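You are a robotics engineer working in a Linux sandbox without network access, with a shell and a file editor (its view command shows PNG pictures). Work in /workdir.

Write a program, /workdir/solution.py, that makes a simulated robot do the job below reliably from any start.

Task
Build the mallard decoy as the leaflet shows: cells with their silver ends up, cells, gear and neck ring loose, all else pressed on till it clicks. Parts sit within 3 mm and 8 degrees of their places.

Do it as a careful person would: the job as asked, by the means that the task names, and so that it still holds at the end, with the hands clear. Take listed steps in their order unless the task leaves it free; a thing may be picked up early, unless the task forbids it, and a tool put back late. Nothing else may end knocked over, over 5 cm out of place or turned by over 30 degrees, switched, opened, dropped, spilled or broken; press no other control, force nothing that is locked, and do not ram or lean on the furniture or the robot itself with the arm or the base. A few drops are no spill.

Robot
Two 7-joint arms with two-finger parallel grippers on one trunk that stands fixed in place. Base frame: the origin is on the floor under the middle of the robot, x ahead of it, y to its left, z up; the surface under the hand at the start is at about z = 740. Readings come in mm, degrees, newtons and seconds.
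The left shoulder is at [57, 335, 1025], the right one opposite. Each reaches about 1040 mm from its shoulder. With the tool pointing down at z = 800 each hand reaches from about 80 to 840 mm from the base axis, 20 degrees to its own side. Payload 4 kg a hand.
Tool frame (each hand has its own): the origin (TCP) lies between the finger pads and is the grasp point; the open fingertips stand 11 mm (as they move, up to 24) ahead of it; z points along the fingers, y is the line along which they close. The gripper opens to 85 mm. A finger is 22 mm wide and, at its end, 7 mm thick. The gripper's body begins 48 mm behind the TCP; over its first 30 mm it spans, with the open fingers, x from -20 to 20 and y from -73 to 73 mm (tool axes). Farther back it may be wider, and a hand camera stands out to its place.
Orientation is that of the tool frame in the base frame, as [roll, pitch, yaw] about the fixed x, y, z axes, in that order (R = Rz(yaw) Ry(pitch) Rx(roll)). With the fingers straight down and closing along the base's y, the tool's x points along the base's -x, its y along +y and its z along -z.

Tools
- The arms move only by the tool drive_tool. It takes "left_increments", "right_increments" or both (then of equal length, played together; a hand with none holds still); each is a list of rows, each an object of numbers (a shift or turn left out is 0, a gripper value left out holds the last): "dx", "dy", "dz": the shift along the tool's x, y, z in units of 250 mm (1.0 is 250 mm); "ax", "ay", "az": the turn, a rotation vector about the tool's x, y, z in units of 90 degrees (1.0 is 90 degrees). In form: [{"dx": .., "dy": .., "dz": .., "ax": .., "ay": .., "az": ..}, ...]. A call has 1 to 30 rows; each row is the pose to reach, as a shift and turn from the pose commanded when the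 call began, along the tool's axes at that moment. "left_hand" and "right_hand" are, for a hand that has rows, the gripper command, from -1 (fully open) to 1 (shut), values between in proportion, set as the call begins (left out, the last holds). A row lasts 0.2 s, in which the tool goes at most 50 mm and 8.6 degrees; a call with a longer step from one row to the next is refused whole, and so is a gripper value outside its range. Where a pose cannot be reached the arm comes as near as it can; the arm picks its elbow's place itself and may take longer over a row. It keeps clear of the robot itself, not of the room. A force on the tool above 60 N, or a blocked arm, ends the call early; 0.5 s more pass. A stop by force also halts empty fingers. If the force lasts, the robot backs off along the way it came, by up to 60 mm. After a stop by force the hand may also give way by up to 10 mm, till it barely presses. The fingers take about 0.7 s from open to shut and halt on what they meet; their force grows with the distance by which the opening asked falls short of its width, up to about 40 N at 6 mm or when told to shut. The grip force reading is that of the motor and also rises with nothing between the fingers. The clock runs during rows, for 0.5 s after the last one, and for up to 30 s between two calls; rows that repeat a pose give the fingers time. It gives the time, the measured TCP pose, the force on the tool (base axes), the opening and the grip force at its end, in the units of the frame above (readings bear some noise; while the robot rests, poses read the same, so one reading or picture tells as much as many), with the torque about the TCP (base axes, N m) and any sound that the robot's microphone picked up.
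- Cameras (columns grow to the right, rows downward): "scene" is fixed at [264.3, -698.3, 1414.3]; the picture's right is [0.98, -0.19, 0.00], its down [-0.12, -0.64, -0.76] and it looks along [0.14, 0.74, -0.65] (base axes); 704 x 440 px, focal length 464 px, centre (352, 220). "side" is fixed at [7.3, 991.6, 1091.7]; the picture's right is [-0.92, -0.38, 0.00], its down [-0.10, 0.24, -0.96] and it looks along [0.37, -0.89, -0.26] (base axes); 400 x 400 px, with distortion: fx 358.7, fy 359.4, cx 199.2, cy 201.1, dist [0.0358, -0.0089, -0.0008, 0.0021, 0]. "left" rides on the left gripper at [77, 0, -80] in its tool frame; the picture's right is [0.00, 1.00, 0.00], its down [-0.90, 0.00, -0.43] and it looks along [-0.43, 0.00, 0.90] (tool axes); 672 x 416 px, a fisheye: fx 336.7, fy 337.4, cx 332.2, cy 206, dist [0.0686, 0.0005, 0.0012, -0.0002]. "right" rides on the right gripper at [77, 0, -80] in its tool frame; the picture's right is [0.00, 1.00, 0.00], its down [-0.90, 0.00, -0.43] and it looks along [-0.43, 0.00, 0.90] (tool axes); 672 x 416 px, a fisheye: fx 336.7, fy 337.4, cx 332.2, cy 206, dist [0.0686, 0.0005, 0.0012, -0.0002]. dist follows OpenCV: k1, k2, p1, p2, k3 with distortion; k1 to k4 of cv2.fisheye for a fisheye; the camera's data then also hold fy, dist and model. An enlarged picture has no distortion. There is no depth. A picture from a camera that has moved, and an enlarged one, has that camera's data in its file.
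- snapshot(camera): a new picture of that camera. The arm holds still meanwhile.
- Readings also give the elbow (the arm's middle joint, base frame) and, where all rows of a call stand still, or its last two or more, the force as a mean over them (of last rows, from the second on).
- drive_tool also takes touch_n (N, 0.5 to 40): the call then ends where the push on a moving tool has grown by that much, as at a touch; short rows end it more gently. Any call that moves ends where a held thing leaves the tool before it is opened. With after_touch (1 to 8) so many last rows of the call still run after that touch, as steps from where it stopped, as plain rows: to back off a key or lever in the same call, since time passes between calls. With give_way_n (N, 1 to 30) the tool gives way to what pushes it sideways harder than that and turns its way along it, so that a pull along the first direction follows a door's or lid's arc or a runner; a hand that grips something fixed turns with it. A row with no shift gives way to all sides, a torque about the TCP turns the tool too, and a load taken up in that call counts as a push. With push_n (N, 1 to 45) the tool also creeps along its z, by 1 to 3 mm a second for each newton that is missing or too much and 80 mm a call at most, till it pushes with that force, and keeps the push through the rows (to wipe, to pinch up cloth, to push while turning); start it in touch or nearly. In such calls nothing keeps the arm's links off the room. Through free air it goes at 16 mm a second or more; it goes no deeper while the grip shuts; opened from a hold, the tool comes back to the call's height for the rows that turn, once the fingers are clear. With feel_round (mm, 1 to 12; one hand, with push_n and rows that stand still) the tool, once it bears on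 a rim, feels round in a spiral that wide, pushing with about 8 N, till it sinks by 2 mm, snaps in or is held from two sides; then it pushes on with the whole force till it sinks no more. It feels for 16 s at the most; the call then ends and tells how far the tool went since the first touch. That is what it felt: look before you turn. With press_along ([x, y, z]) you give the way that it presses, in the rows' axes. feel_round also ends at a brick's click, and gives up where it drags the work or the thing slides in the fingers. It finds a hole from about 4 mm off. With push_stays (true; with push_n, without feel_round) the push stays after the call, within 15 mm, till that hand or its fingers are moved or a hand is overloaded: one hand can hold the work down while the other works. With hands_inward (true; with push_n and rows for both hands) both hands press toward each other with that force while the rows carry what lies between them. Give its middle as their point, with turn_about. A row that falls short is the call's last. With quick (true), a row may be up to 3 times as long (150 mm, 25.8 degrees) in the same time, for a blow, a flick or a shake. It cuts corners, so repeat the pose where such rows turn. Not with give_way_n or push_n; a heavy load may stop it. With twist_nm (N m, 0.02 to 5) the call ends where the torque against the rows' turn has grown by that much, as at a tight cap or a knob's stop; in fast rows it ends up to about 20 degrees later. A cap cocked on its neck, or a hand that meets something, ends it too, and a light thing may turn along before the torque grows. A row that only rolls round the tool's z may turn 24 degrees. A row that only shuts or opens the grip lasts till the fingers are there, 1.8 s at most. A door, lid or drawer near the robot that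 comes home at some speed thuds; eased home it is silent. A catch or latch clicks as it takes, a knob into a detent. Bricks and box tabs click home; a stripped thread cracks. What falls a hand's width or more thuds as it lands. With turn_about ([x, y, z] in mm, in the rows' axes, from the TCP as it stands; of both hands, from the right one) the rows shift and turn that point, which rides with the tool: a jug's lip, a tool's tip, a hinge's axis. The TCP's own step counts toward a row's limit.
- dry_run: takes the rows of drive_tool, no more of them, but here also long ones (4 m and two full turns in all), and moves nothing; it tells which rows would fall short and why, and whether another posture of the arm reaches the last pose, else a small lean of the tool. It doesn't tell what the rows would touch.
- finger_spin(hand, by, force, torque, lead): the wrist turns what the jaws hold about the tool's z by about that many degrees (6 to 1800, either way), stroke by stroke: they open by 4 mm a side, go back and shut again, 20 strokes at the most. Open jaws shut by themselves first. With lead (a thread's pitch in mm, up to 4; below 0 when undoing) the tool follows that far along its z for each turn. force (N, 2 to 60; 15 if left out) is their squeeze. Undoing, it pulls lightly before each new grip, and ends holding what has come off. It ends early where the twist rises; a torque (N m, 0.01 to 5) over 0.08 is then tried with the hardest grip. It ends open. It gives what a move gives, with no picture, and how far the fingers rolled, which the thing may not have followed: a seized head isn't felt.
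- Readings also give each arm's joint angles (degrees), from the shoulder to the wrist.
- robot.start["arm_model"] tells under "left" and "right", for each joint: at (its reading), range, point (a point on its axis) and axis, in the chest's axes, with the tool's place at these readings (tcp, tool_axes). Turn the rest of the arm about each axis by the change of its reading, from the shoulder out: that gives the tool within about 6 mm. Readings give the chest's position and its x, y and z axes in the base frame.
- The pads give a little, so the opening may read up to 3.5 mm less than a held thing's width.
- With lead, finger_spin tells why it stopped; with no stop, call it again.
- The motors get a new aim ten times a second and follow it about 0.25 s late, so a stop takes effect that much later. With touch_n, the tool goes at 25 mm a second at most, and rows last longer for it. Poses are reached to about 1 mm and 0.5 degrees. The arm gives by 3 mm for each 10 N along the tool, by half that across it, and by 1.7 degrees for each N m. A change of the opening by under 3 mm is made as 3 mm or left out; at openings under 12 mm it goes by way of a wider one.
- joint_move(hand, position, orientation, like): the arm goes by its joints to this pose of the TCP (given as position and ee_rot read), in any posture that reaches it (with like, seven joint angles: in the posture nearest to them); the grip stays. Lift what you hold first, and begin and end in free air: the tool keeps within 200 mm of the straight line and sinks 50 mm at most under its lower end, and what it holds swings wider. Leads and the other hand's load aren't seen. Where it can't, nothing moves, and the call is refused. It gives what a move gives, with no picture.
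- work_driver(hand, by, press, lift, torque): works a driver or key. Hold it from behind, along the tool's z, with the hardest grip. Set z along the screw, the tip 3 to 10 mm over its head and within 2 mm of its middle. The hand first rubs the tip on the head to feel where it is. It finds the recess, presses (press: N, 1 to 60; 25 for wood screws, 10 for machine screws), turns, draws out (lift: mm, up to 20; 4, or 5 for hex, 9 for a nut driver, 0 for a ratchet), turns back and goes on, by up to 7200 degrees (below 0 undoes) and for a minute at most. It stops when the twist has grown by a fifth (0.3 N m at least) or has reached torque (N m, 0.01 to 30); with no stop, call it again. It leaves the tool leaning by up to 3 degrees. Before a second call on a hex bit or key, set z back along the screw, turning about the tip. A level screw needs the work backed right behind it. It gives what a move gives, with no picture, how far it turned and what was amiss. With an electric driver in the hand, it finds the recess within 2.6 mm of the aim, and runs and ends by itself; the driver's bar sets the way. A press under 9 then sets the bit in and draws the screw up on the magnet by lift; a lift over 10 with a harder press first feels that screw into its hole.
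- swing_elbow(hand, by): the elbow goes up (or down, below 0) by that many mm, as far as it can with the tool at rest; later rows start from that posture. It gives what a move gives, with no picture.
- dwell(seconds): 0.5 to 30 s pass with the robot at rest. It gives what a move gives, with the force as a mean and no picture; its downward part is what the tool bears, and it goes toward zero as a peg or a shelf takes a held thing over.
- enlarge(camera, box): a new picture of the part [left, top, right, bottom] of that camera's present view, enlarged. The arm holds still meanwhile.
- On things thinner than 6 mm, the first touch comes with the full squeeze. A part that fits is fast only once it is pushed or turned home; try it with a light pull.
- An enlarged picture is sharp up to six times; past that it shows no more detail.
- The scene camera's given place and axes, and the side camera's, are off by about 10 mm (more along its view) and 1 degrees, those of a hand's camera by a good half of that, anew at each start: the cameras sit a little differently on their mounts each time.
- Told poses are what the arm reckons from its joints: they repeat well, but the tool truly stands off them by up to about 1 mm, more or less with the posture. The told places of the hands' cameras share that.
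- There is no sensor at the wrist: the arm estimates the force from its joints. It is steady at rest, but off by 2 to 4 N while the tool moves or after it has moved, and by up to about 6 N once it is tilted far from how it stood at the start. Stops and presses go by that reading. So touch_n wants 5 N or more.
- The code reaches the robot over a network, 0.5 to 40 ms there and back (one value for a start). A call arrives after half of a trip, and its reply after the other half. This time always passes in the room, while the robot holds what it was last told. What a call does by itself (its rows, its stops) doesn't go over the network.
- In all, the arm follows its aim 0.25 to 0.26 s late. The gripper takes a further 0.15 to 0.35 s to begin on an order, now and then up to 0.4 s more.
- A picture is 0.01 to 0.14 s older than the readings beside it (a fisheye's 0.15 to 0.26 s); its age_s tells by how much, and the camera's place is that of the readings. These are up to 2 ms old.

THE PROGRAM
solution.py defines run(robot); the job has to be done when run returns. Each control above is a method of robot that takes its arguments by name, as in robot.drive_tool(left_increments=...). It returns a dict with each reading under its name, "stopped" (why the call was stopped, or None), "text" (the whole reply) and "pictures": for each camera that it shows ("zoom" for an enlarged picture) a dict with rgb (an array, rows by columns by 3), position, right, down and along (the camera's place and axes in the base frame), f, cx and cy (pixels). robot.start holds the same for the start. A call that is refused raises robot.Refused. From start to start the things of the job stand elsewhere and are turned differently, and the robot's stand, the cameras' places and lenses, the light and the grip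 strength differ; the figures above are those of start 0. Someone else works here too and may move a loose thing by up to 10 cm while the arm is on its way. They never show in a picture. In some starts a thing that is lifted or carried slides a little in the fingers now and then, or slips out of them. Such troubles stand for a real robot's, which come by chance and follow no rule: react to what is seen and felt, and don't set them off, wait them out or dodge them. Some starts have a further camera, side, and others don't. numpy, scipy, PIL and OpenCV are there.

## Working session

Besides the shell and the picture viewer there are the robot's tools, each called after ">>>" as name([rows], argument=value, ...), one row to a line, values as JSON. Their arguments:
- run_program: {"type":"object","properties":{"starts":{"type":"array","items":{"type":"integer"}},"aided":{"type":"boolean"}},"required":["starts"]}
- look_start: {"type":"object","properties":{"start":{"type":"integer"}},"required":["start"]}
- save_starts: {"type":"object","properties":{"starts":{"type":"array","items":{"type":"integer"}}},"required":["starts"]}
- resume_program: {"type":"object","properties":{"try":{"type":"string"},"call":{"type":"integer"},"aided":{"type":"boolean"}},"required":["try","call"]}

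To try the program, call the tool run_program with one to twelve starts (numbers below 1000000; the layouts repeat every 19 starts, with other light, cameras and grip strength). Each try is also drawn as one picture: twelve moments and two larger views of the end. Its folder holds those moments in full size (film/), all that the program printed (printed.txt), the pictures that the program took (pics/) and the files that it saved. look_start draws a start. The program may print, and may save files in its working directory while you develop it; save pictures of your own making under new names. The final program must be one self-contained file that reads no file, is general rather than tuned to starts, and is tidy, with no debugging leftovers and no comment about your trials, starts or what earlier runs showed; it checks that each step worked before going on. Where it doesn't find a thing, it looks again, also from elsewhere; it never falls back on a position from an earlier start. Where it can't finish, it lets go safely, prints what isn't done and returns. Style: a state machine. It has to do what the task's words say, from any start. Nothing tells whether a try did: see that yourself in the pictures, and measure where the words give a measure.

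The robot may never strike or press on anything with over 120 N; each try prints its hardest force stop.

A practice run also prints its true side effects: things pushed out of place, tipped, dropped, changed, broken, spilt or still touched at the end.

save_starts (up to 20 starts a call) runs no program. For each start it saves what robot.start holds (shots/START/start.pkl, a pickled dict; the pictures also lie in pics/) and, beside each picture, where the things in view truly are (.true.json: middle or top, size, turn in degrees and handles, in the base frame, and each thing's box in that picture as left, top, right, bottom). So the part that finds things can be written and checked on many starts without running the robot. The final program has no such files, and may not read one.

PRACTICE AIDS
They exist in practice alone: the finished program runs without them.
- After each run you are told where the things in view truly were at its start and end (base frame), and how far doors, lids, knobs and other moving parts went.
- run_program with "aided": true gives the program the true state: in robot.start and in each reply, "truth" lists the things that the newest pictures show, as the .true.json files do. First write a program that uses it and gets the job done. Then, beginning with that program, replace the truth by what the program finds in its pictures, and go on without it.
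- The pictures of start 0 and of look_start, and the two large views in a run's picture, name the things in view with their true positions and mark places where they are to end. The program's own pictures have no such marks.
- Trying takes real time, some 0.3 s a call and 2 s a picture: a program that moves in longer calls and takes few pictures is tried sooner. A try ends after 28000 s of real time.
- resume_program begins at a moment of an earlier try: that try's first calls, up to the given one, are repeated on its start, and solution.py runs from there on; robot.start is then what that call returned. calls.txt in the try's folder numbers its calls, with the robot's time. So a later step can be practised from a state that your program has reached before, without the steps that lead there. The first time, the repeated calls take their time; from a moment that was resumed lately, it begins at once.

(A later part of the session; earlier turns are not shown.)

```bash
cd /workdir && cat src/70_job.py
```

```text
# ----------------------------------------------------------------------------
# The job, as a state machine: each state is a method that returns the next one
# ----------------------------------------------------------------------------


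class Job:
    MOST_ATTEMPTS = 14
    GRIP_PRESS_N, FULL_PRESS_N = 26.0, 50.0
    # Turn, and shifts along the tool's x and y, of the poses from which a thing may be looked at.
    LOOKOUTS = ((0, 25, 0), (0, 65, 0), (0, -20, 0), (0, 25, 130), (0, 25, -130), (60, 25, 0), (-60, 25, 0))

    def __init__(self, robot):
        self.arms = [Arm(robot, hand) for hand in HANDS]
        self.arms[0].other, self.arms[1].other = self.arms[::-1]
        self.arm, self.scene = self.arms[0], Scene()
        self.views = []
        self.part = self.grip = self.stop = self.goal = self.lift = self.slide = None
        self.clicked = False

    def run(self):
        state = self.survey
        while state is not None:
            state = state()

    # -- moves and looks that several states share ---------------------------

    def take(self, arm):
        """Makes an arm the working one, with the other out of its way."""
        if gap(arm.other.aim, arm.other.home)[0] > 10.0:
            arm.other.travel(arm.other.home, self.scene.terrain())
        self.arm = arm

    def go(self, goal, opening=None):
        return self.arm.travel(goal, self.scene.terrain(), opening)

    def standoff(self, tool, opening):
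        """The tool, drawn back along its z until the fingers are clear of everything."""
        tools = np.array([tool @ shift(z=-back) for back in range(10, 100, 4)])
        room = self.scene.terrain().headroom(apply(tools, hand_clouds(opening)[0]), 14)
        return tools[np.argmax(room >= min(8.0, room.max()))]

    def let_go(self):
        self.arm.set_opening(self.grip.opening)
        self.arm.move(self.standoff(self.arm.aim, self.grip.opening), 8.0)

    def lookouts(self, thing, point, tool, opening=None):
        """Poses near the tool's from which to look at a thing round a point, the best first."""
        arm, scene = self.arm, self.scene
        upright = turn(np.cross(tool[:3, 2], -Z), max(angle_between(tool[:3, 2], -Z) - 30.0, 0.0)) @ pose(tool[:3, :3])
        tools = np.array([shift(*point) @ upright @ turn(Z, yaw) @ shift(-x, -y, -130.0) for yaw, x, y in self.LOOKOUTS] + [tool])
        tools = arm.raised(tools, scene.terrain(), arm.cloud(opening or 0))
        sights = [scene.screen(Sight(t, arm.mount, round(opening or arm.width)), thing) for t in tools]
        shares = np.array([trace(sight, scene.body(thing.kind), thing.place, 200)[2] for sight in sights])
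        slants = np.array([angle_between(sight.camera[:3, 3] - point, Z) for sight in sights])
        merits = np.minimum(shares, 0.7) if thing.on_table else np.minimum(shares, 0.4) + np.minimum(slants, 24.0) / 40.0
        return tools[np.argsort(0.02 * np.arange(len(tools)) - merits - arm.reaches(tools))]

    def look(self, thing, point, tool, opening=None):
        """Goes to a lookout and follows all that it shows on the table; gives the view."""
        self.go(tool, opening)
        view = self.arm.photograph(point, min(thing.kind.body.radius + 80.0, 150.0))
        self.scene.update(view)
        return view

    def inspect(self, thing, point, tool, opening=None):
        return self.look(thing, point, self.lookouts(thing, point, tool, opening)[0], opening)

    def holding(self):
        return abs(self.arm.width + 1.0 - self.grip.width) < 4.0

    def placing(self, height):
        """The tool's pose that holds the part so high above its stop."""
        return shift(z=height) @ self.stop.located(self.scene.hull) @ self.goal @ inverse(self.part.in_hand)

    def height(self):
        """How far the held part is above its stop."""
        return self.arm.tool[2, 3] - self.placing(0.0)[2, 3]

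    # -- getting to know the table --------------------------------------------

    def survey(self):
        for arm in self.arms:
            self.take(arm)
            for x in (400.0, 660.0):
                below = np.array([x, arm.side * 300.0, TABLE_Z])
                self.go(frame(-X, -Z, below + 540.0 * Z) @ inverse(CAMERA_MOUNT), FULL_OPENING)
                self.views.append((arm, arm.photograph(below, 400.0)))
        self.scene.detect([view for _, view in self.views], HULL, slack=8.0)
        return self.calibrate

    def calibrate(self):
        """Finds out how each camera sits on its hand, from three views of the hull."""
        hull, waiting = self.scene.hull, [arm for arm in self.arms if not arm.calibrated]
        if not waiting:
            return self.inventory
        hull.attempts += 1
        if hull.attempts > self.MOST_ATTEMPTS or not hull.seen and not self.search([hull]):
            return self.give_up
        arm, deck, views, fits = waiting[-1], shift(*apply(hull.place, (0.0, 0.0, DECK))), [], []
        self.take(arm)
        for yaw, aside in ((-90.0, 0.0), (0.0, 130.0), (90.0, 0.0)):
            tool = arm.vantage(deck[:3, 3], 310.0, yaw * arm.side, -aside * arm.side)
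            if tool is not None and self.go(tool):
                views.append(arm.photograph(deck[:3, 3], 190.0))
                fit = hunt(views[-1], HULL.body, hull.place, deck, (25, 25, 0, 0, 0, 3), (9, 9, 9, 1, 1, 2), keep=1)
                fits.append(refine(views[-1], HULL.body, fit.place, deck, (9, 9, 9, 1, 1, 2), 1.5, 900))
                if fits[-1].support < Scene.KEPT:
                    hull.seen = False
                    return self.calibrate
        if len(fits) > 1:
            mount, misfit = calibrate(views, fits, deck)
            if misfit < 3.0:
                arm.mount, arm.calibrated = mount, True
                self.views += [(arm, view) for view in views]
        return self.calibrate

    def inventory(self):
        scene, views = self.scene, [view for _, view in self.views]
        for arm, view in self.views:
            view.camera = view.tool @ arm.mount
        scene.follow(views[-1], scene.hull)
        scene.find_leaflet(views)
        for kind in sorted({t.kind for t in scene.parts + scene.others}, key=lambda k: -k.body.radius):
            scene.detect(views, kind)
        self.views = []
        self.search([t for t in (scene.hull, *scene.parts) if not t.seen])
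        scene.stake_out()
        return self.choose

    def search(self, things):
        """Looks for things where they were last, then all over the table; tells whether all were found."""
        last = [t.middle * [1, 1, 0] + TABLE_Z * Z for t in things if t.place is not None]
        table = [np.array([x, side * y, TABLE_Z]) for side in BOTH_WAYS for x, y in
                 ((330, 130), (330, 450), (600, 450), (600, 130), (820, 400))]
        for yaw in (0.0, 90.0, -90.0):
            for point in last + table:
                if all(t.seen for t in things):
                    return True
                arms = sorted(self.arms, key=lambda arm: (arm.load is not None, -arm.side * point[1]))
                tools = [(arm, tool) for arm in arms if (tool := arm.vantage(point, 420.0, yaw)) is not None]
                if tools:
                    self.take(tools[0][0])
                    self.go(tools[0][1])
                    view = self.arm.photograph(point, 300.0)
                    self.scene.update(view)
                    for kind in {t.kind for t in things}:
                        self.scene.detect([view], kind)
        return all(t.seen for t in things)

    # -- one part after the other ---------------------------------------------

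    def choose(self):
        """Decides what to do next about the first step that isn't done."""
        scene, hull = self.scene, self.scene.hull
        waiting = [part for part in scene.parts if part.seat is None]
        if not waiting:
            return self.finish
        step = next(step for step in STEPS if waiting[0].kind in step)
        due = [part for part in waiting if part.kind in step]
        if not self.search([t for t in (hull, *due) if not t.seen]):
            return self.give_up
        self.part = min(due, key=lambda part: (part.on_table, part is not self.part, np.linalg.norm(part.middle - hull.middle)))
        self.part.attempts += 1
        if self.part.attempts > self.MOST_ATTEMPTS:
            return self.give_up
        for arm in self.arms:
            if arm.load is not None:
                self.take(arm)
                return self.carry
        for part in due:
            planner = Planner(self.arms, scene, part)
            self.slide = planner.slide() if planner.awkwardness() > planner.AWKWARD else None
            if self.slide is not None and self.plan_grasp(hull):
                return self.approach
        return self.approach if self.plan_grasp(self.part) else self.tow

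    def plan_grasp(self, thing):
        plan = Planner(self.arms, self.scene, thing).pick()
        if plan is not None:
            self.part, self.grip = thing, plan[1]
            self.take(plan[0])
        return plan is not None

    def approach(self):
        """Looks at the part and its neighbours from above the grip."""
        part, grip, planned = self.part, self.grip, self.part.place
        self.inspect(part, apply(planned, grip.tool[:3, 3]), planned @ grip.tool, grip.opening)
        if part.seen and max(gap(planned, part.place)) < 15.0 and Planner(self.arms, self.scene, part).allows(self.arm, grip):
            return self.grasp
        return self.choose

    def grasp(self):
        arm, scene, part, grip, planned = self.arm, self.scene, self.part, self.grip, self.part.place
        hover = self.standoff(planned @ grip.tool, grip.opening)
        if not self.go(hover):
            return self.choose
        if part.on_table:
            scene.follow(arm.photograph(apply(planned, grip.tool[:3, 3]), min(part.kind.body.radius + 25.0, 90.0)), part)
        if not part.seen or max(gap(planned, part.place)) > 4.0:
            return self.choose
        tool = part.place @ grip.tool
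        if arm.feel(tool, 5.0) > 1.5:
            arm.move(hover, 8.0)
            return self.choose
        arm.set_opening(0.0)
        if not self.holding():
            self.let_go()
            return self.choose
        if part is scene.hull:
            return self.drag
        error = to_step(inverse(tool) @ arm.tool)
        rise = 25.0 if part.on_table else part.kind.entry + 15.0
        if not part.on_table:
            scene.board(part, None)
        arm.load, part.in_hand = part, shift(-error[0], 0.0, -error[2]) @ inverse(grip.tool)
        arm.move(shift(z=rise) @ arm.aim, 8.0)
        return self.carry

    def drag(self):
        """Slides the hull over the table to where there is room to work."""
        arm, hull, start = self.arm, self.scene.hull, self.arm.tool
        arm.move(shift(*self.slide) @ arm.aim, 8.0)
        self.scene.put(hull, shift(*((arm.tool - start)[:3, 3] * [1, 1, 0])) @ hull.place)
        self.let_go()
        self.inspect(hull, hull.middle, arm.aim)
        return self.choose

    def tow(self):
        """Draws a part that can't be gripped into the open, under the tips of the shut fingers."""
        part = self.part
        plan = Planner(self.arms, self.scene, part).tow() if part.on_table else None
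        if plan is None:
            return self.give_up
        arm, tool, way = plan
        self.take(arm)
        if self.go(shift(z=12.0) @ tool, 0.0) and arm.feel(shift(z=-5.0) @ tool) < 9.0:
            bearing = shift(z=arm.tool[2, 3] - tool[2, 3] - 5.0 * arm.GIVE) @ tool
            arm.play([bearing, *arm.steps(bearing, shift(*way) @ bearing, 4.0)])
            part.place = shift(*way) @ part.place
        arm.move(shift(z=25.0) @ arm.aim, 8.0)
        part.seen = False
        return self.choose

    def carry(self):
        """Takes the part to above its next stop and looks at both."""
        if not self.holding():
            return self.recover
        scene, part, planned = self.scene, self.part, self.scene.hull.place
        plan = Planner(self.arms, scene, part).place(self.arm, self.grip)
        if plan is None:
            return self.give_up
        self.stop, self.goal, self.lift = plan
        if not self.stop.on_hull:
            return self.set_down
        view = self.inspect(scene.hull, apply(self.stop.located(scene.hull), part.kind.entry * Z), self.placing(0.0))
        if not self.holding():
            return self.recover
        scene.follow_load(view, part)
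        return self.insert if scene.hull.seen and max(gap(planned, scene.hull.place)) < 10.0 else self.choose

    def set_down(self):
        """Stands or lays the part on the table, to be taken anew."""
        arm, scene, part = self.arm, self.scene, self.part
        arrived = self.go(self.placing(self.lift + 25.0))
        if not self.holding():
            return self.recover
        if not arrived:
            return self.choose
        scene.follow_load(arm.photograph(apply(arm.tool @ part.in_hand, part.kind.body.centre), part.kind.body.radius + 30.0), part)
        arm.move(self.placing(self.lift + 12.0), 5.0)
        arm.feel(self.placing(self.lift - 1.5 * (self.lift == 0.0)))
        if self.height() > self.lift + 5.0:
            arm.move(self.placing(self.lift + 40.0))
            return self.choose
        scene.put(part, self.stop.place)
        arm.load = part.in_hand = None
        self.let_go()
        return self.choose

    def insert(self):
        arm, scene, part, kind = self.arm, self.scene, self.part, self.part.kind
        arrived = self.go(self.placing(kind.entry + 8.0))
        if not self.holding():
            return self.recover
        mouth = apply(self.stop.located(scene.hull), kind.entry * Z)
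        view = arm.photograph(mouth, kind.body.radius + 40.0)
        scene.follow_load(view, part)
        if not scene.follow_hull(view, mouth) or not arrived or max(gap(arm.aim, self.placing(kind.entry + 8.0))) > 6.0:
            return self.choose
        snaps = arm.snaps
        arm.move(self.placing(kind.entry + 4.0), 3.0)
        arm.feel(self.placing(self.lift - 1.0 * (self.lift == 0.0)))
        if self.lift == 0.0 and arm.snaps == snaps and self.height() < kind.entry - 2.0 and (kind.clicks or self.height() > 1.5):
            arm.press(self.GRIP_PRESS_N if kind.clicks else 12.0)
        self.clicked = arm.snaps > snaps
        if self.height() > max(kind.entry - 6.0, self.lift + 2.0, 3.0) and not self.clicked:
            arm.move(self.placing(kind.entry + 8.0), 5.0)
            return self.choose
        return self.release

    def release(self):
        self.scene.board(self.part, self.stop.place @ self.goal)
        self.arm.load = self.part.in_hand = None
        self.let_go()
        return self.check

    def check(self):
        """Looks whether the part sits in its seat."""
        scene, part, kind = self.scene, self.part, self.part.kind
        views = (self.look(part, part.middle, tool) for tool in self.lookouts(part, part.middle, self.arm.aim)[:3])
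        if not any(scene.follow_rider(view, part) for view in views):
            scene.board(part, None)
            part.seen = False
            return self.choose
        distance, angle = gap(self.stop.place @ self.goal, part.on_hull)
        if self.clicked or not kind.clicks and distance < 2.5:
            part.seat = self.stop.place
            return self.choose
        return self.press if kind.crown else self.choose

    def press(self):
        """Presses the part home with shut fingers."""
        part = self.part
        proud = part.on_hull[2, 3] - self.stop.place[2, 3]
        plan = Planner(self.arms, self.scene, part).fingertip(apply(part.place, part.kind.crown), -proud * Z)
        part.attempts += 1
        if plan is None or part.attempts > self.MOST_ATTEMPTS:
            return self.choose
        self.take(plan[0])
        arm, tool = plan
        if self.go(shift(z=12.0) @ tool, 0.0):
            snaps = arm.snaps
            arm.feel(shift(z=-part.kind.entry) @ tool)
            if arm.snaps == snaps:
                arm.press(self.FULL_PRESS_N)
            self.clicked = arm.snaps > snaps
            arm.move(shift(z=20.0) @ tool)
        return self.check

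    def recover(self):
        """The part is no longer in the hand."""
        arm, part = self.arm, self.part
        part.place, part.seen = part.kind.level(arm.tool @ part.in_hand), False
        arm.load = part.in_hand = None
        return self.choose

    def give_up(self):
        print("Not done:", ", ".join(part.kind.name for part in self.scene.parts if part.seat is None))
        return self.finish

    def finish(self):
        for arm in self.arms:
            arm.travel(arm.home, self.scene.terrain())


def run(robot):
    Job(robot).run()
```

```bash
cd /workdir && cat src/10_math.py src/30_shapes.py src/32_hand.py
```

```text
import math
from dataclasses import dataclass, replace
from functools import cached_property, lru_cache
from itertools import islice

import cv2
import numpy as np
from scipy import ndimage
from scipy.optimize import least_squares
from scipy.spatial import ConvexHull
from scipy.spatial.transform import Rotation

# ----------------------------------------------------------------------------
# Rigid transforms (mm, degrees)
# ----------------------------------------------------------------------------

X, Y, Z = np.eye(3)
HANDS = ("left", "right")
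TABLE_Z = 740.0


def unit(v):
    v = np.asarray(v, float)
    return v / np.maximum(np.linalg.norm(v, axis=-1, keepdims=True), 1e-12)


def pose(rotation=np.eye(3), position=(0.0, 0.0, 0.0)):
    t = np.eye(4)
    t[:3, :3] = rotation
    t[:3, 3] = position
    return t


def shift(x=0.0, y=0.0, z=0.0):
    return pose(position=(x, y, z))


def turn(axis, degrees):
    return pose(cv2.Rodrigues(unit(axis) * math.radians(degrees))[0])


def frame(y_axis, z_axis, position=(0.0, 0.0, 0.0)):
    """The frame with this z axis whose y axis is as near to y_axis as can be."""
    z_axis = unit(z_axis)
    x_axis = unit(np.cross(y_axis, z_axis))
    return pose(np.column_stack([x_axis, np.cross(z_axis, x_axis), z_axis]), position)


def inverse(t):
    return pose(t[:3, :3].T, -t[:3, :3].T @ t[:3, 3])


def apply(t, points):
    points = np.asarray(points, float)
    if t.ndim == 2:
        return points @ t[:3, :3].T + t[:3, 3]
    return points @ t[:, :3, :3].transpose(0, 2, 1) + t[:, None, :3, 3]


def to_step(t):
    """A transform as six numbers: its shift and its rotation vector in degrees."""
    return np.r_[t[:3, 3], Rotation.from_matrix(t[:3, :3]).as_rotvec(degrees=True)]


def from_step(step):
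    return pose(cv2.Rodrigues(np.radians(np.asarray(step[3:], float)))[0], step[:3])


def gap(a, b):
    """The distance and the angle between two poses."""
    step = to_step(inverse(a) @ b)
    return np.linalg.norm(step[:3]), np.linalg.norm(step[3:])


def line(a, b, count):
    """That many poses on the straight way from a to b, without a."""
    step = to_step(inverse(a) @ b)
    return [a @ from_step(step * (i + 1) / count) for i in range(count)]


def angle_between(a, b):
    return math.degrees(math.acos(np.clip(unit(a) @ unit(b), -1.0, 1.0)))


def heading(v):
    return math.degrees(math.atan2(v[1], v[0]))


def wrap(degrees):
    return (degrees + 180.0) % 360.0 - 180.0


# ----------------------------------------------------------------------------
# Shapes: a body is a set of convex solids, with lines that show on their faces
# ----------------------------------------------------------------------------


def oval(a, b, z, at=(0.0, 0.0), sides=32, power=2.0):
    t = np.arange(sides) * 2 * np.pi / sides
    c, s = np.cos(t), np.sin(t)
    r = (np.abs(c) ** power + np.abs(s) ** power) ** (-1.0 / power)
    return np.column_stack([at[0] + a * r * c, at[1] + b * r * s, np.full(sides, float(z))])


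def circle(r, z, at=(0.0, 0.0)):
    return oval(r, r, z, at)


def oblong(a, b, z, at=(0.0, 0.0), corner=0.0):
    """A rectangle with half sides a and b."""
    t = np.radians(np.linspace(0.0, 90.0, 5) if corner else np.zeros(1))
    quarters = [(sx * (a - corner) + corner * np.cos(t + k * np.pi / 2),
                 sy * (b - corner) + corner * np.sin(t + k * np.pi / 2))
                for k, (sx, sy) in enumerate(((1, 1), (-1, 1), (-1, -1), (1, -1)))]
    x, y = np.concatenate(quarters, 1)
    return np.column_stack([at[0] + x, at[1] + y, np.full(len(x), float(z))])


def rod(r, low, high, at=(0.0, 0.0), top=0.0, bottom=0.0):
    """A cylinder with chamfers at its top and bottom."""
    rings = ((r - bottom, low), (r, low + bottom), (r, high - top), (r - top, high))
    return np.vstack([circle(radius, z, at) for radius, z in rings])


def peg(half, low, high, at, top):
    return np.vstack([oblong(half, half, low, at), oblong(half, half, high - top, at),
                      oblong(half - top, half - top, high, at)])


def brick(a, b, low, high, at=(0.0, 0.0), edge=0.0, corner=0.0):
    """A box with half sides a and b and with rounded edges."""
    corner = max(corner, edge)
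    rings = []
    for t in np.radians((0.0, 45.0, 90.0) if edge else (0.0,)):
        inset, rise = edge * (1 - math.cos(t)), edge * (1 - math.sin(t))
        rings += [oblong(a - inset, b - inset, z, at, corner - inset + 1e-9 * bool(corner))
                  for z in (low + rise, high - rise)]
    return np.vstack(rings)


def slab(corners, thickness, edge):
    """A plate on a convex outline in the x-y plane, with rounded edges."""
    ball = egg(edge, edge, edge, (0.0, 0.0, 0.0), sides=8)
    inner = [(x, y, z) for x, y in corners for z in (edge - thickness / 2, thickness / 2 - edge)]
    return (np.array(inner)[:, None] + ball).reshape(-1, 3)


def egg(a, b, c, centre, low=-90.0, high=90.0, sides=24, power=2.0):
    """An ellipsoid between two latitudes."""
    latitudes = np.radians(np.linspace(low, high, sides // 2 + 1))
    return np.vstack([oval(a * math.cos(t), b * math.cos(t), c * math.sin(t), sides=sides, power=power)
                      for t in latitudes]) + centre


def box(xs, ys, zs):
    return np.array([(x, y, z) for x in xs for y in ys for z in zs], float)


def skin(solids, pitch):
    """Points all over the surfaces of convex solids, about pitch apart."""
    points = []
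    for solid in solids:
        triangles = solid[ConvexHull(solid).simplices]
        longest = np.linalg.norm(triangles - np.roll(triangles, 1, 1), axis=2).max(1)
        steps = np.ceil(longest / pitch).astype(int)
        for n in np.unique(steps):
            i, j = np.triu_indices(n + 1)
            points.append((np.column_stack([i, j - i, n - j]) / n @ triangles[steps == n]).reshape(-1, 3))
    points = np.vstack([*solids, *points])
    voxels = np.floor(points / pitch).astype(np.int64) @ [1 << 40, 1 << 20, 1]
    return points[np.unique(voxels, return_index=True)[1]]


class Body:
    """The outlines of solids and the closed lines are traced in pictures; bulk only fills space."""

    def __init__(self, solids, lines=(), bulk=(), roughness=0.12):
        self.pieces, self.roughness = (solids, lines), roughness
        pieces = [np.asarray(p, float) for p in (*solids, *lines)]
        self.vertices = np.vstack(pieces) if pieces else np.zeros((0, 3))
        ends = np.cumsum([len(p) for p in pieces], dtype=int)
        loops = [np.arange(end - len(p), end) for p, end in zip(pieces, ends)]
        self.outlines, self.lines = loops[:len(solids)], loops[len(solids):]
        self.solids = [np.asarray(p, float) for p in (*solids, *bulk)]
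        planes = [np.unique(ConvexHull(p).equations.round(5), axis=0) for p in self.solids]
        self.planes = np.vstack(planes).astype(np.float32)
        self.first_planes = np.cumsum([0] + [len(p) for p in planes[:-1]])
        self.points = np.vstack(self.solids)
        self.centre = (self.points.min(0) + self.points.max(0)) / 2
        self.radius = np.linalg.norm(self.points - self.centre, axis=1).max()

    def carrying(self, loads):
        """This body with other bodies, at poses in its frame, as its bulk."""
        return Body(*self.pieces, [apply(place, solid) for body, place in loads for solid in body.solids])

    @cached_property
    def skin(self):
        return skin(self.solids, 1.3)

    @cached_property
    def cloud(self):
        return skin(self.solids, 8.0)

    def hides(self, eye, points, margin=-0.12):
        """Whether the body lies between the eye and each point (all in the body's frame)."""
        height = (self.planes[:, :3] @ eye + self.planes[:, 3] - margin).astype(np.float32)
        slope = (points - eye).astype(np.float32) @ self.planes[:, :3].T
        slope[slope == 0] = 1e-9
        crossing = -height / slope
        enter = np.maximum.reduceat(np.where(slope < 0, crossing, 0.0), self.first_planes, 1)
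        leave = np.minimum.reduceat(np.where(slope > 0, crossing, 1.0), self.first_planes, 1)
        return (np.maximum(enter, 0.0) < np.minimum(leave, 1.0)).any(1)

    def distance(self, points):
        """A lower bound of each point's distance from the body, below 0 inside it."""
        heights = points.astype(np.float32) @ self.planes[:, :3].T + self.planes[:, 3]
        return np.maximum.reduceat(heights, self.first_planes, 1).min(1)


# ----------------------------------------------------------------------------
# The hand's shape, in the tool frame
# ----------------------------------------------------------------------------

FULL_OPENING = 85.0
PAD_WIDTH = 22.0
CAMERA_MOUNT = shift(77.0, 0.0, -80.0) @ turn(Y, -25.5) @ turn(Z, 90.0)
PALM = (box((-20, 20), (-41, 41), (-100, -48)), box((-54, -30), (-17, 17), (-119, -81)),
        box((30, 80), (-45, 45), (-165, -135)), rod(42.0, -300.0, -100.0),
        egg(58.0, 58.0, 58.0, (0.0, 0.0, -310.0), sides=12))
CAMERA_CASE = box((62, 100), (-16, 16), (-120, -78))


def fingertip(width):
    """How far the fingertips stand ahead of the TCP."""
    return math.sqrt(57.5 ** 2 - (width / 2 - 5.7) ** 2) - 33.6


def fingers(width):
    """The pads with their backs, and the links behind them."""
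    h, t = width / 2, fingertip(width)
    backs = ((h + 6, t - 6.5), (h + 10, t - 6.5), (h + 13, t - 12), (h + 13, t - 38), (h + 6, t - 38))
    links = ((h, t - 40), (h + 13, t - 37), (h + 30, t - 43), (64 + width / 14, -66 - width / 3.2), (5, -85))
    pads, levers = [], []
    for side in (1, -1):
        pads.append(box((-PAD_WIDTH / 2, PAD_WIDTH / 2), (side * h, side * (h + 6.5)), (t - 37.5, t)))
        pads.append(np.array([(x, side * y, z) for x in (-7.5, 7.5) for y, z in backs]))
        levers.append(np.array([(x, side * y, z) for x in (-18, 18) for y, z in links]))
    return pads, levers


@lru_cache(maxsize=None)
def hand_body(width):
    pads, levers = fingers(width)
    return Body([], bulk=[*pads, *levers, PALM[0]])


@lru_cache(maxsize=None)
def hand_clouds(width):
    """Close-set points on the fingers and wide-set ones on the rest of the hand."""
    pads, levers = fingers(width)
    return skin(pads, 4.0), np.vstack([skin([*levers, CAMERA_CASE], 11.0), skin(PALM, 22.0)])
```

```bash
cd /workdir && cat src/40_vision.py src/45_scene.py
```

```text
# ----------------------------------------------------------------------------
# Fitting bodies to the edges in pictures
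# ----------------------------------------------------------------------------


class Sight:
    """A pinhole camera on a hand, with the things that may hide others from it."""

    def __init__(self, tool, mount, opening, focal=300.0, middle=(360.0, 180.0), size=(720, 360)):
        self.tool, self.camera = tool, tool @ mount
        self.focal, self.middle, self.size = focal, np.array(middle), np.array(size)
        self.blockers = [(hand_body(opening), tool)]

    def project(self, points):
        local = (points - self.camera[:3, 3]) @ self.camera[:3, :3]
        return self.focal * local[..., :2] / np.maximum(local[..., 2:], 1.0) + self.middle

    def onto_level(self, pixels, z):
        """Where the rays of pixels meet the level z."""
        flat = (np.asarray(pixels, float) - self.middle) / self.focal
        rays = flat @ self.camera[:3, :2].T + self.camera[:3, 2]
        return self.camera[:3, 3] + rays * (z - self.camera[2, 3]) / np.minimum(rays[..., 2:], -0.05)

    def scale(self, point):
        """Pixels per millimetre at a point."""
        return self.focal / np.maximum((point - self.camera[:3, 3]) @ self.camera[:3, 2], 30.0)

    def frames(self, points):
        pixels = self.project(points)
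        return ((pixels > 4.0) & (pixels < self.size - 5.0)).all(-1)

    def hidden(self, points, margin=1.0):
        hidden = np.zeros(len(points), bool)
        for body, place in self.blockers:
            into = inverse(place)
            eye, local = apply(into, self.camera[:3, 3]), apply(into, points)
            near = np.linalg.norm(np.cross(unit(local - eye), body.centre - eye), axis=1) < body.radius + margin
            if (near & ~hidden).any():
                hidden[near] |= body.hides(eye, local[near], margin)
        return hidden


class View(Sight):
    """A sight with its picture."""

    FAINT_EDGE = 0.16
    ORIENTATIONS = 8
    WOOD = np.array([0.82, 0.686, 0.49], np.float32)
    # Hue, saturation and value of each colour, once the picture is balanced on the table's wood.
    COLOURS = {
        "red": ((-15, 0.38, 0.3), (11.5, 1.0, 9.0)),
        "orange": ((12, 0.6, 0.25), (25, 1.0, 0.85)),
        "chestnut": ((8, 0.3, 0.22), (23, 0.6, 0.68)),
        "wood": ((28, 0.3, 0.5), (41, 0.55, 1.05)),
        "yellow": ((43, 0.35, 0.7), (68, 1.0, 9.0)),
        "pale": ((37.5, 0.13, 0.86), (68, 0.38, 9.0)),
        "green": ((105, 0.18, 0.12), (165, 1.0, 0.9)),
        "blue": ((198, 0.25, 0.2), (222, 1.0, 9.0)),
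        "violet": ((223, 0.17, 0.4), (250, 1.0, 9.0)),
        "black": ((-60, 0.0, 0.0), (300, 0.34, 0.43)),
        "steel": ((-60, 0.0, 0.5), (300, 0.22, 9.0)),
        "white": ((-60, 0.0, 0.76), (300, 0.2, 9.0)),
    }

    def __init__(self, picture, tool, mount, opening):
        self.rgb = picture["rgb"]
        super().__init__(tool, mount, opening, picture["f"], (picture["cx"] - 0.5, picture["cy"] - 0.5), self.rgb.shape[1::-1])
        tone = cv2.GaussianBlur(np.sqrt(self.rgb.astype(np.float32) + 8.0), (0, 0), 1.3)
        gx, gy = (cv2.Sobel(tone, -1, *order, scale=1 / 8) for order in ((1, 0), (0, 1)))
        self.tensor = np.dstack([(gx * gx).sum(2), (gx * gy).sum(2), (gy * gy).sum(2)])
        self.coarse_maps = {}

    @cached_property
    def hsv(self):
        rgb = cv2.GaussianBlur(self.rgb.astype(np.float32) / 255.0, (0, 0), 1.0)
        wood = cv2.inRange(cv2.cvtColor(rgb, cv2.COLOR_RGB2HSV), (22, 0.22, 0.45), (50, 0.6, 1.0)) > 0
        if wood.mean() > 0.05:
            rgb *= self.WOOD / np.median(rgb[wood], 0)
        hsv = cv2.cvtColor(rgb, cv2.COLOR_RGB2HSV)
        hsv[..., 0] = (hsv[..., 0] + 60.0) % 360.0 - 60.0
        return hsv

    def mask(self, colour):
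        """The pixels of a colour, but for those of the blockers."""
        mask = cv2.inRange(self.hsv, *self.COLOURS[colour])
        for body, place in self.blockers:
            for solid in body.solids:
                pixels = np.clip(self.project(apply(place, solid)), -1e4, 1e4).astype(np.int32)
                outline = cv2.convexHull(pixels)
                cv2.fillConvexPoly(mask, outline, 0)
                cv2.polylines(mask, [outline], True, 0, 5)
        return mask

    @cached_property
    def over_table(self):
        """The pixels within the outline of the broad stretches of wood."""
        wood = cv2.morphologyEx(cv2.inRange(self.hsv, *self.COLOURS["wood"]), cv2.MORPH_OPEN, np.ones((9, 9), np.uint8))
        _, labels, stats, _ = cv2.connectedComponentsWithStats(wood)
        areas = stats[:, cv2.CC_STAT_AREA] * (np.arange(len(stats)) > 0)
        broad = cv2.findNonZero((areas > 0.2 * areas.max())[labels].astype(np.uint8))
        if broad is None or self.scale(self.onto_level(self.size / 2, TABLE_Z)) > 1.8:
            return np.ones(wood.shape, bool)
        return cv2.fillConvexPoly(np.zeros_like(wood), cv2.convexHull(broad), 1) > 0

    def patches(self, colour):
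        """The middle and the area, in pixels, of each patch of a colour on the table."""
        mask = cv2.morphologyEx(self.mask(colour), cv2.MORPH_OPEN, np.ones((3, 3), np.uint8))
        _, _, stats, middles = cv2.connectedComponentsWithStats(mask)
        middles, areas = middles[1:], stats[1:, cv2.CC_STAT_AREA]
        on_table = self.over_table[middles[:, 1].astype(int), middles[:, 0].astype(int)]
        return middles[on_table], areas[on_table]

    @staticmethod
    def across(tensor, nx, ny):
        """The squared contrast of edges that face the way (nx, ny)."""
        along = tensor[..., 0] * nx * nx + 2 * tensor[..., 1] * nx * ny + tensor[..., 2] * ny * ny
        return np.maximum(4 * along - 3 * (tensor[..., 0] + tensor[..., 2]), 0.0)

    def coarse_edges(self, cell):
        """Edge evidence for each orientation, on a grid of cells that many pixels wide."""
        if cell not in self.coarse_maps:
            maps = []
            for t in np.arange(self.ORIENTATIONS) * np.pi / self.ORIENTATIONS:
                contrast = self.across(self.tensor, np.float32(math.cos(t)), np.float32(math.sin(t)))
                evidence = cv2.dilate(contrast / (contrast + np.float32(4 * self.FAINT_EDGE ** 2)),
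                                      np.ones((cell | 1, cell | 1), np.uint8))[::cell, ::cell]
                maps.append(np.pad(cv2.GaussianBlur(evidence, (3, 3), 0.7), 1, constant_values=0.1))
            self.coarse_maps[cell] = np.array(maps)
        return self.coarse_maps[cell]

    def edges_near(self, pixels, normals, reach, keep=5):
        """Offsets and strengths of the edges that cross each normal within reach pixels."""
        steps = np.arange(-reach - 1, reach + 2, dtype=np.float32)
        grid = (pixels[:, None] + steps[:, None] * normals[:, None]).astype(np.float32)
        tensor = cv2.remap(self.tensor, grid, None, cv2.INTER_LINEAR)
        contrast = np.sqrt(self.across(tensor, normals[:, :1], normals[:, 1:]))
        before, here, after = contrast[:, :-2], contrast[:, 1:-1], contrast[:, 2:]
        strength = np.where((here > before) & (here >= after), here ** 2 / (here ** 2 + self.FAINT_EDGE ** 2), 0.0)
        offsets = steps[1:-1] + 0.5 * (before - after) / np.minimum(before - 2 * here + after, -1e-6)
        best = np.argsort(-strength * (1.0 - 0.5 * np.abs(steps[1:-1]) / reach), 1)[:, :keep]
        return np.take_along_axis(offsets, best, 1), np.take_along_axis(strength, best, 1)


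def trace(view, body, place, count, framed=True):
    """About count points on the visible edges of a body, and the edges' normals in the picture.

    Also gives the share of the edges that is neither hidden by other things nor out of the picture,
    and their length in pixels.
    """
    vertices = apply(place, body.vertices)
    pixels = view.project(vertices)
    loops = [loop[cv2.convexHull(pixels[loop].astype(np.float32), returnPoints=False)[:, 0]]
             for loop in body.outlines] + body.lines
    starts, ends = np.concatenate(loops), np.concatenate([np.roll(loop, -1) for loop in loops])
    chords = pixels[ends] - pixels[starts]
    lengths = np.linalg.norm(chords, axis=1)
    reached = np.cumsum(lengths)
    marks = (np.arange(count) + 0.5) * reached[-1] / count
    side = np.searchsorted(reached, marks)
    back = ((reached[side] - marks) / lengths[side])[:, None]
    points = vertices[ends[side]] * (1 - back) + vertices[starts[side]] * back
    into = inverse(place)
    own = ~body.hides(apply(into, view.camera[:3, 3]), apply(into, points))
    seen = own & ~view.hidden(points) & (view.frames(points) | (not framed))
    normals = unit(chords[side] @ [[0.0, 1.0], [-1.0, 0.0]])
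    return points[seen], normals[seen], seen.sum() / max(own.sum(), 1), reached[-1] * seen.mean()


def search(view, body, guess, axes, span, keep=3):
    """The best poses on a grid round the guess: span gives the shifts and turns along the axes."""
    scale = view.scale(apply(guess, body.centre))
    cell = int(max(3.0, scale * max(1.0, body.radius / 30.0, max(span[:3]) / 14.0)))
    maps, step = view.coarse_edges(cell), cell / scale
    arm = body.radius + np.linalg.norm(apply(guess, body.centre) - axes[:3, 3])
    pitches = [step] * 3 + [math.degrees(1.5 * step / arm)] * 3
    ranges = [np.linspace(-s, s, 2 * math.ceil(s / p - 0.3) + 1) if s > 0.3 * p else np.zeros(1)
              for s, p in zip(span, pitches)]
    shifts = np.stack(np.meshgrid(*ranges[:3]), -1).reshape(-1, 3) @ axes[:3, :3].T
    found = []
    for twist in np.stack(np.meshgrid(*ranges[3:]), -1).reshape(-1, 3):
        place = axes @ from_step(np.r_[0.0, 0.0, 0.0, twist]) @ inverse(axes) @ guess
        points, normals, *_ = trace(view, body, place, int(60 + 25 * len(body.lines) ** 0.8), framed=False)
        if len(points) < 10:
            continue
        kinds = np.rint(np.arctan2(normals[:, 1], normals[:, 0]) / np.pi * len(maps)).astype(int) % len(maps)
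        cells = np.rint(view.project(points + shifts[:, None]) / cell).astype(int) + 1
        cells = np.clip(cells, 0, np.array(maps.shape[:0:-1]) - 1)
        merit = maps[kinds, cells[..., 1], cells[..., 0]].mean(1)
        found.append((merit.max(), shift(*shifts[merit.argmax()]) @ place))
    best = []
    for _, place in sorted(found, key=lambda f: -f[0]):
        if len(best) < keep and all(gap(place, other)[1] > 2.5 * pitches[3] for other in best):
            best.append(place)
    return best, step


@dataclass(eq=False)
class Fit:
    """A body's pose, how well a picture bears it out (0 to 1), and how much of it the picture shows."""

    place: np.ndarray
    support: float = 0.0
    share: float = 0.0
    length: float = 0.0
    information: np.ndarray = None

    @property
    def telling(self):
        """Whether the picture shows enough of the body to judge by."""
        return self.share > 0.5 or self.length > 220.0

    @property
    def evidence(self):
        """Millimetres of edge that speak for the pose, less those that speak against it."""
        return (self.support - 0.45) * self.length


def refine(view, body, place, axes, spread, reach=2.0, count=400):
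    """Pulls a pose onto the edges within reach mm; spread tells how far it may be off along the axes."""
    prior, stiffness = place, np.diag(1.0 / np.maximum(spread, 1e-3) ** 2)
    scale = view.scale(apply(place, body.centre))
    noise = max(body.roughness, 0.9 / scale)
    for width in (max(reach, 3 * noise), max(reach / 3, 2 * noise), 2 * noise):
        points, normals, share, length = trace(view, body, place, count)
        if len(points) < 12:
            return Fit(prior)
        pixels = view.project(points)
        moves = [axes[:3, k] for k in range(3)]
        moves += [np.cross(axes[:3, k], points - axes[:3, 3]) * np.pi / 180 for k in range(3)]
        rows = np.stack([((view.project(points + 0.01 * m) - pixels) * normals).sum(1) for m in moves], 1)
        offsets, strengths = view.edges_near(pixels, normals, math.ceil(2 * width * scale) + 2)
        rows, offsets = rows / (0.01 * scale), offsets / scale
        strayed = to_step(inverse(axes) @ place @ inverse(prior) @ axes)
        step = np.zeros(6)
        for sigma in np.geomspace(width, max(width / 3, noise), 8):
            match = strengths * np.exp(-0.5 * ((offsets - (rows @ step)[:, None]) / sigma) ** 2)
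            weights = match / (match.sum(1, keepdims=True) + 0.15) * 30.0 / (count * noise ** 2)
            information = rows.T @ (rows * weights.sum(1)[:, None])
            step = np.linalg.solve(information + stiffness, rows.T @ (weights * offsets).sum(1) - stiffness @ strayed)
        place = axes @ from_step(step) @ inverse(axes) @ place
    misfit = (offsets - (rows @ step)[:, None]) / max(0.3, 1.5 * noise)
    return Fit(place, (strengths * np.exp(-0.5 * misfit ** 2)).max(1).mean(), share, length / scale, information)


def hunt(view, body, guess, axes, span, spread, keep=3):
    """The best fit within the span round a guess."""
    places, step = search(view, body, guess, axes, span, keep)
    fits = [refine(view, body, p, shift(*(apply(p @ inverse(guess), axes[:3, 3]) - axes[:3, 3])) @ axes, spread, 1.3 * step)
            for p in places]
    return max(fits, key=lambda f: f.evidence, default=Fit(guess))


def calibrate(views, fits, axes):
    """The camera's mount that lets free fits of one thing on the table agree, and their worst misfit."""
    loose = np.diag([0.3, 0.3, 0.3, 0.03, 0.03, 0.03]) ** 2
    weights = [np.linalg.cholesky(np.linalg.inv(np.linalg.inv(f.information + 1e-6 * np.eye(6)) + loose)).T for f in fits]
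    level = shift(*fits[0].place[:2, 3], TABLE_Z) @ turn(Z, heading(fits[0].place[:, 0]))

    def misfits(x):
        mount, place = CAMERA_MOUNT @ from_step(x[:6]), level @ from_step(x[6:])
        steps = [to_step(inverse(axes) @ v.tool @ mount @ inverse(v.camera) @ f.place @ inverse(place) @ axes)
                 for v, f in zip(views, fits)]
        return np.concatenate([x / [6, 6, 6, 0.6, 0.6, 0.6, 50, 50, 0.4, 0.05, 0.05, 10],
                               *(w @ step for w, step in zip(weights, steps))])

    found = least_squares(misfits, np.zeros(12))
    return CAMERA_MOUNT @ from_step(found.x[:6]), np.abs(found.fun[12:]).max()


# ----------------------------------------------------------------------------
# What stands where
# ----------------------------------------------------------------------------


class Terrain:
    """The heights of what stands on the table, as maps that widen it by several margins."""

    CELL = 2.0
    CORNER = np.array([0.0, -900.0])
    SHAPE = np.array([650, 900])
    MARGINS = (2, 4, 8, 14, 30)

    def __init__(self, bodies, floor=0.0):
        heights = np.full(self.SHAPE, floor, np.float32)
        for body, place in bodies:
            points = apply(place, body.skin)
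            np.maximum.at(heights, self.cells(points), (points[:, 2] - TABLE_Z).astype(np.float32))
        self.maps = {}
        for margin in self.MARGINS:
            side = 2 * round(margin / self.CELL) + 1
            shape = cv2.MORPH_RECT if side == 3 else cv2.MORPH_ELLIPSE
            self.maps[margin] = cv2.dilate(heights, cv2.getStructuringElement(shape, (side, side)))

    def cells(self, points):
        cells = np.clip(((points[..., :2] - self.CORNER) / self.CELL).astype(int), 0, self.SHAPE - 1)
        return cells[..., 0], cells[..., 1]

    def headroom(self, points, margin):
        """How far the lowest of the points (last axis but one) stays above the widened things."""
        return (points[..., 2] - TABLE_Z - self.maps[margin][self.cells(points)]).min(-1)

    def elbow_room(self, points):
        """How far each point on the table is from the nearest thing."""
        free = cv2.distanceTransform((self.maps[2] == 0).astype(np.uint8), cv2.DIST_L2, 5)
        return free[self.cells(points)] * self.CELL


@dataclass(eq=False)
class Thing:
    kind: Kind
    place: np.ndarray = None    # where it was last seen
    seen: bool = False          # whether it is taken to be there still
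    on_hull: np.ndarray = None  # its pose in the hull's frame while it rides on the hull
    in_hand: np.ndarray = None  # its pose in the tool's frame while it is held
    seat: np.ndarray = None     # the seat in which it has been fitted
    conviction: float = 0.0     # how much speaks for the way round that it is taken to lie
    attempts: int = 0

    @property
    def middle(self):
        return apply(self.place, self.kind.body.centre)

    @property
    def on_table(self):
        return self.on_hull is None and self.in_hand is None


class Scene:
    # How far a pose may be off along and about each axis before a picture is taken.
    ON_TABLE = (4.0, 4.0, 1.0, 0.1, 0.1, 5.0)
    CLOSE_UP = (1.5, 1.5, 0.6, 0.15, 0.15, 0.7)
    IN_HAND = (1.2, 0.4, 0.6, 1.0, 2.0, 1.0)
    IN_SEAT = (0.4, 0.4, 2.0, 0.5, 0.5, 3.0)
    FOUND, KEPT = 0.52, 0.42

    def __init__(self):
        self.hull, self.leaflet = Thing(HULL), Thing(LEAFLET)
        self.parts = [Thing(kind) for step in STEPS for kind in step]
        self.others = [Thing(BLOCK), Thing(TIN), Thing(TIN)]
        self.things = [self.hull, self.leaflet, *self.parts, *self.others]
        self.laden_hull = HULL.body
        self.borders = None

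    def body(self, kind):
        return self.laden_hull if kind is HULL else kind.body

    @property
    def riders(self):
        return [part for part in self.parts if part.on_hull is not None]

    def terrain(self, *without):
        """What stands on the table; until it is staked out, the tallest thing may stand anywhere."""
        return Terrain([(t.kind.body, t.place) for t in self.things if t.place is not None and t.in_hand is None and t not in without],
                       LEAFLET.body.points[:, 2].max() if self.borders is None else 0.0)

    def put(self, thing, place):
        """Notes where a thing stands on the table."""
        thing.place, thing.seen = place, True
        for rider in self.riders:
            rider.place = self.hull.place @ rider.on_hull

    def board(self, part, on_hull):
        """Notes where a part rides on the hull, or with None that it doesn't."""
        part.on_hull = on_hull
        if on_hull is not None:
            part.place, part.seen = self.hull.place @ on_hull, True
        self.laden_hull = HULL.body.carrying([(t.kind.body, t.on_hull) for t in self.riders])

    def screen(self, view, without=None):
        """The view, with the other things that are known as its blockers."""
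        riders_apart = self.hull.seen and without is not self.hull
        view.blockers[1:] = [(t.kind.body, t.place if t.in_hand is None else view.tool @ t.in_hand) for t in self.things
                             if t.seen and t is not without and (t.on_hull is None or riders_apart)]
        return view

    def candidates(self, view, kind, level=TABLE_Z, slack=0.0):
        """Fits of a kind on the patches of its key colours."""
        for colour, point, least, most in kind.keys:
            pixels, areas = view.patches(colour)
            for rest in kind.rests:
                key = apply(rest, point)
                spots = view.onto_level(pixels, level + key[2])
                sizes = areas / view.scale(spots) ** 2
                likely = (sizes > least) & (sizes < most) & (np.abs(spots[:, :2] - [650, 0]) < [500, 780]).all(1)
                reach = slack + 5.0 + 0.25 * math.sqrt(most)
                yaw = 180.0 / kind.turns if abs(rest[2, 2]) > 0.99 else 180.0
                for spot in spots[likely]:
                    yield hunt(view, self.body(kind), shift(*(spot - key)) @ rest, shift(*spot), (reach, reach, 0, 0, 0, yaw),
                               np.add(self.ON_TABLE, [0, 0, slack, 0, 0, 0]))

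    def settle(self, view, kind, place, reach=3.0):
        """The fit near a pose on the table."""
        place = kind.level(place)
        return refine(view, self.body(kind), place, shift(*apply(place, kind.body.centre)), self.ON_TABLE, reach)

    def detect(self, views, kind, slack=0.0):
        """Finds the missing things of a kind where the views together speak most for them."""
        missing = [t for t in self.things if t.kind is kind and not t.seen and t.on_table]
        found = []
        for view in views if missing else ():
            for fit in self.candidates(self.screen(view), kind, slack=slack):
                if fit.support > self.FOUND and fit.telling:
                    others = [self.settle(self.screen(v), kind, fit.place, 4.0) for v in views if v is not view]
                    found.append((fit.evidence + sum(f.evidence for f in others), fit))
        for evidence, fit in sorted(found, key=lambda f: -f[0]):
            if missing and evidence > 0.0 and not self.taken(apply(fit.place, kind.body.centre)):
                thing = min(missing, key=lambda t: 1e3 if t.place is None else gap(t.place, fit.place)[0])
                missing.remove(thing)
                self.put(thing, fit.place)
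                thing.conviction = 0.0
                for view in views:
                    self.tell_ends(self.screen(view, thing), thing)

    def tell_ends(self, view, thing):
        """Turns a lying thing end for end in the mind where the views of its token speak for that."""
        kind = thing.kind
        if kind.token is None or abs(thing.place[2, 2]) > 0.5:
            return
        turned = kind.end_for_end(thing.place)
        for sign, place in ((1.0, thing.place), (-1.0, turned)):
            fit = refine(view, kind.token, place, place, (0.3, 0.3, 0.3, 0.1, 0.1, 0.1), 0.8, 120)
            thing.conviction += sign * (fit.support - 0.27) * fit.length * view.scale(thing.middle)
        if thing.conviction < 0.0:
            self.put(thing, turned)
            thing.conviction *= -1.0

    def taken(self, point):
        """Whether a thing that is known stands at a point."""
        return any(t.kind.body.distance(apply(inverse(t.place), point)[None])[0] < 5.0
                   for t in self.things if t.seen and t.on_table)

    def follow(self, view, thing):
        """Refits a thing on the table; tells whether the view shows it. One that should show but doesn't goes missing."""
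        fit = self.settle(self.screen(view, thing), thing.kind, thing.place)
        if fit.telling and fit.support > self.KEPT:
            self.put(thing, fit.place)
            self.tell_ends(view, thing)
            return True
        if fit.telling:
            thing.seen = False
            self.detect([view], thing.kind)
        return fit.telling and thing.seen

    def update(self, view, without=None):
        """Follows the things on the table whose middles a view frames."""
        for thing in self.things:
            if thing.seen and thing.on_table and thing not in (self.leaflet, without) and view.frames(thing.middle):
                self.follow(view, thing)

    def follow_hull(self, view, point):
        """Refits the hull with the picture's own measure round a point on it; tells whether it is still there."""
        fit = refine(self.screen(view, self.hull), self.laden_hull, self.hull.place, shift(*point), self.CLOSE_UP, 2.5, 1500)
        if fit.support > self.KEPT:
            self.put(self.hull, fit.place)
        return fit.support > self.KEPT or fit.length < 60.0

    def follow_load(self, view, part):
        """Refits a part in the hand, where it may have slid; tells whether the view shows it."""
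        body, guess = part.kind.body, view.tool @ part.in_hand
        self.screen(view, part)
        fit = refine(view, body, guess, view.tool, self.IN_HAND, 1.5, 700)
        slid = hunt(view, body, guess, view.tool, (8, 0, 12, 0, 30, 0), 2.0 * np.array(self.IN_HAND), keep=2)
        fit = slid if slid.support > fit.support + 0.1 and slid.evidence > fit.evidence else fit
        if fit.support > self.KEPT:
            part.in_hand = inverse(view.tool) @ fit.place
        return fit.support > self.KEPT

    def follow_rider(self, view, part):
        """Refits a part in or over its seat; tells whether the view shows it there."""
        self.screen(view, part)
        half = part.kind.entry / 2
        guess = self.hull.place @ part.on_hull
        guess[2, 3] += part.kind.seats[0][2, 3] + half - part.on_hull[2, 3]
        fit = hunt(view, part.kind.body, guess, guess, (0, 0, half + 3.0, 0, 0, 8.0 * (part.kind.turns < ROUND)), self.IN_SEAT)
        fit = refine(view, part.kind.body, fit.place, fit.place, self.IN_SEAT, 1.0, 700)
        if fit.support > self.KEPT:
            self.board(part, inverse(self.hull.place) @ fit.place)
        return fit.support > self.KEPT

    def find_leaflet(self, views):
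        """Sets the leaflet where white lies within its sheet and wood round it."""
        across, up = (g.ravel() for g in np.meshgrid(np.linspace(-204, 204, 13), [0.02, 0.06, 0.3, 0.6, 0.95]))
        inside = np.column_stack([152 * up, across, 265 * up])
        outside = np.vstack([[(-7, y, 0) for y in np.linspace(-204, 204, 13)],
                             [(152 * u, y, 265 * u) for u in (0.0, 0.1, 0.6, 0.9) for y in (-218, 218)]])
        points, within = np.vstack([inside, outside]), np.arange(len(inside) + len(outside)) < len(inside)
        masks = [[np.pad(cv2.blur(self.screen(v, self.leaflet).mask(colour), (5, 5)) / 255.0, 1) for colour in ("white", "wood")]
                 for v in views]
        best = np.array([750.0, 0.0, 0.0])
        for span in ((260, 360, 14), (24, 36, 4), (5, 7, 1)):
            grid = best + np.stack(np.meshgrid(*(np.linspace(-s, s, n) for s, n in zip(span, (21, 21, 7)))), -1).reshape(-1, 3)
            places = np.array([shift(x, y, TABLE_Z) @ turn(Z, yaw) for x, y, yaw in grid])
            merit = 0.0
            for view, (white, wood) in zip(views, masks):
                pixels = np.clip(np.rint(view.project(apply(places, points))) + 1, 0, view.size + 1).astype(int)
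                cells = pixels[..., 1], pixels[..., 0]
                merit = merit + white[cells] @ np.where(within, 0.5, -1.0) + wood[cells] @ np.where(within, -3.0, 0.5)
            best = grid[merit.argmax()]
        if merit.max() > 15.0:
            self.put(self.leaflet, places[merit.argmax()])

    def stake_out(self):
        """Takes the ground between the things that stand on the table for table."""
        self.borders = ConvexHull([t.middle[:2] for t in self.things if t.seen]).equations

    def overstep(self, points):
        """How far each point lies outside of the ground that is known to be table."""
        return (points[..., :2] @ self.borders[:, :2].T + self.borders[:, 2]).max(-1)

    def free_spots(self, terrain, radius):
        """The freest point in each square of the table before the robot."""
        squares = np.array([(x, y) for x in (260.0, 390.0, 520.0) for y in np.arange(-390.0, 390.0, 130.0)])
        points = squares[:, None] + np.stack(np.meshgrid(*[np.arange(0.0, 130.0, 10.0)] * 2), -1).reshape(-1, 2)
        room = terrain.elbow_room(points) * (self.overstep(points) < 0.0)
        return points[np.arange(len(points)), room.argmax(1)][room.max(1) > radius + 20.0]
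```

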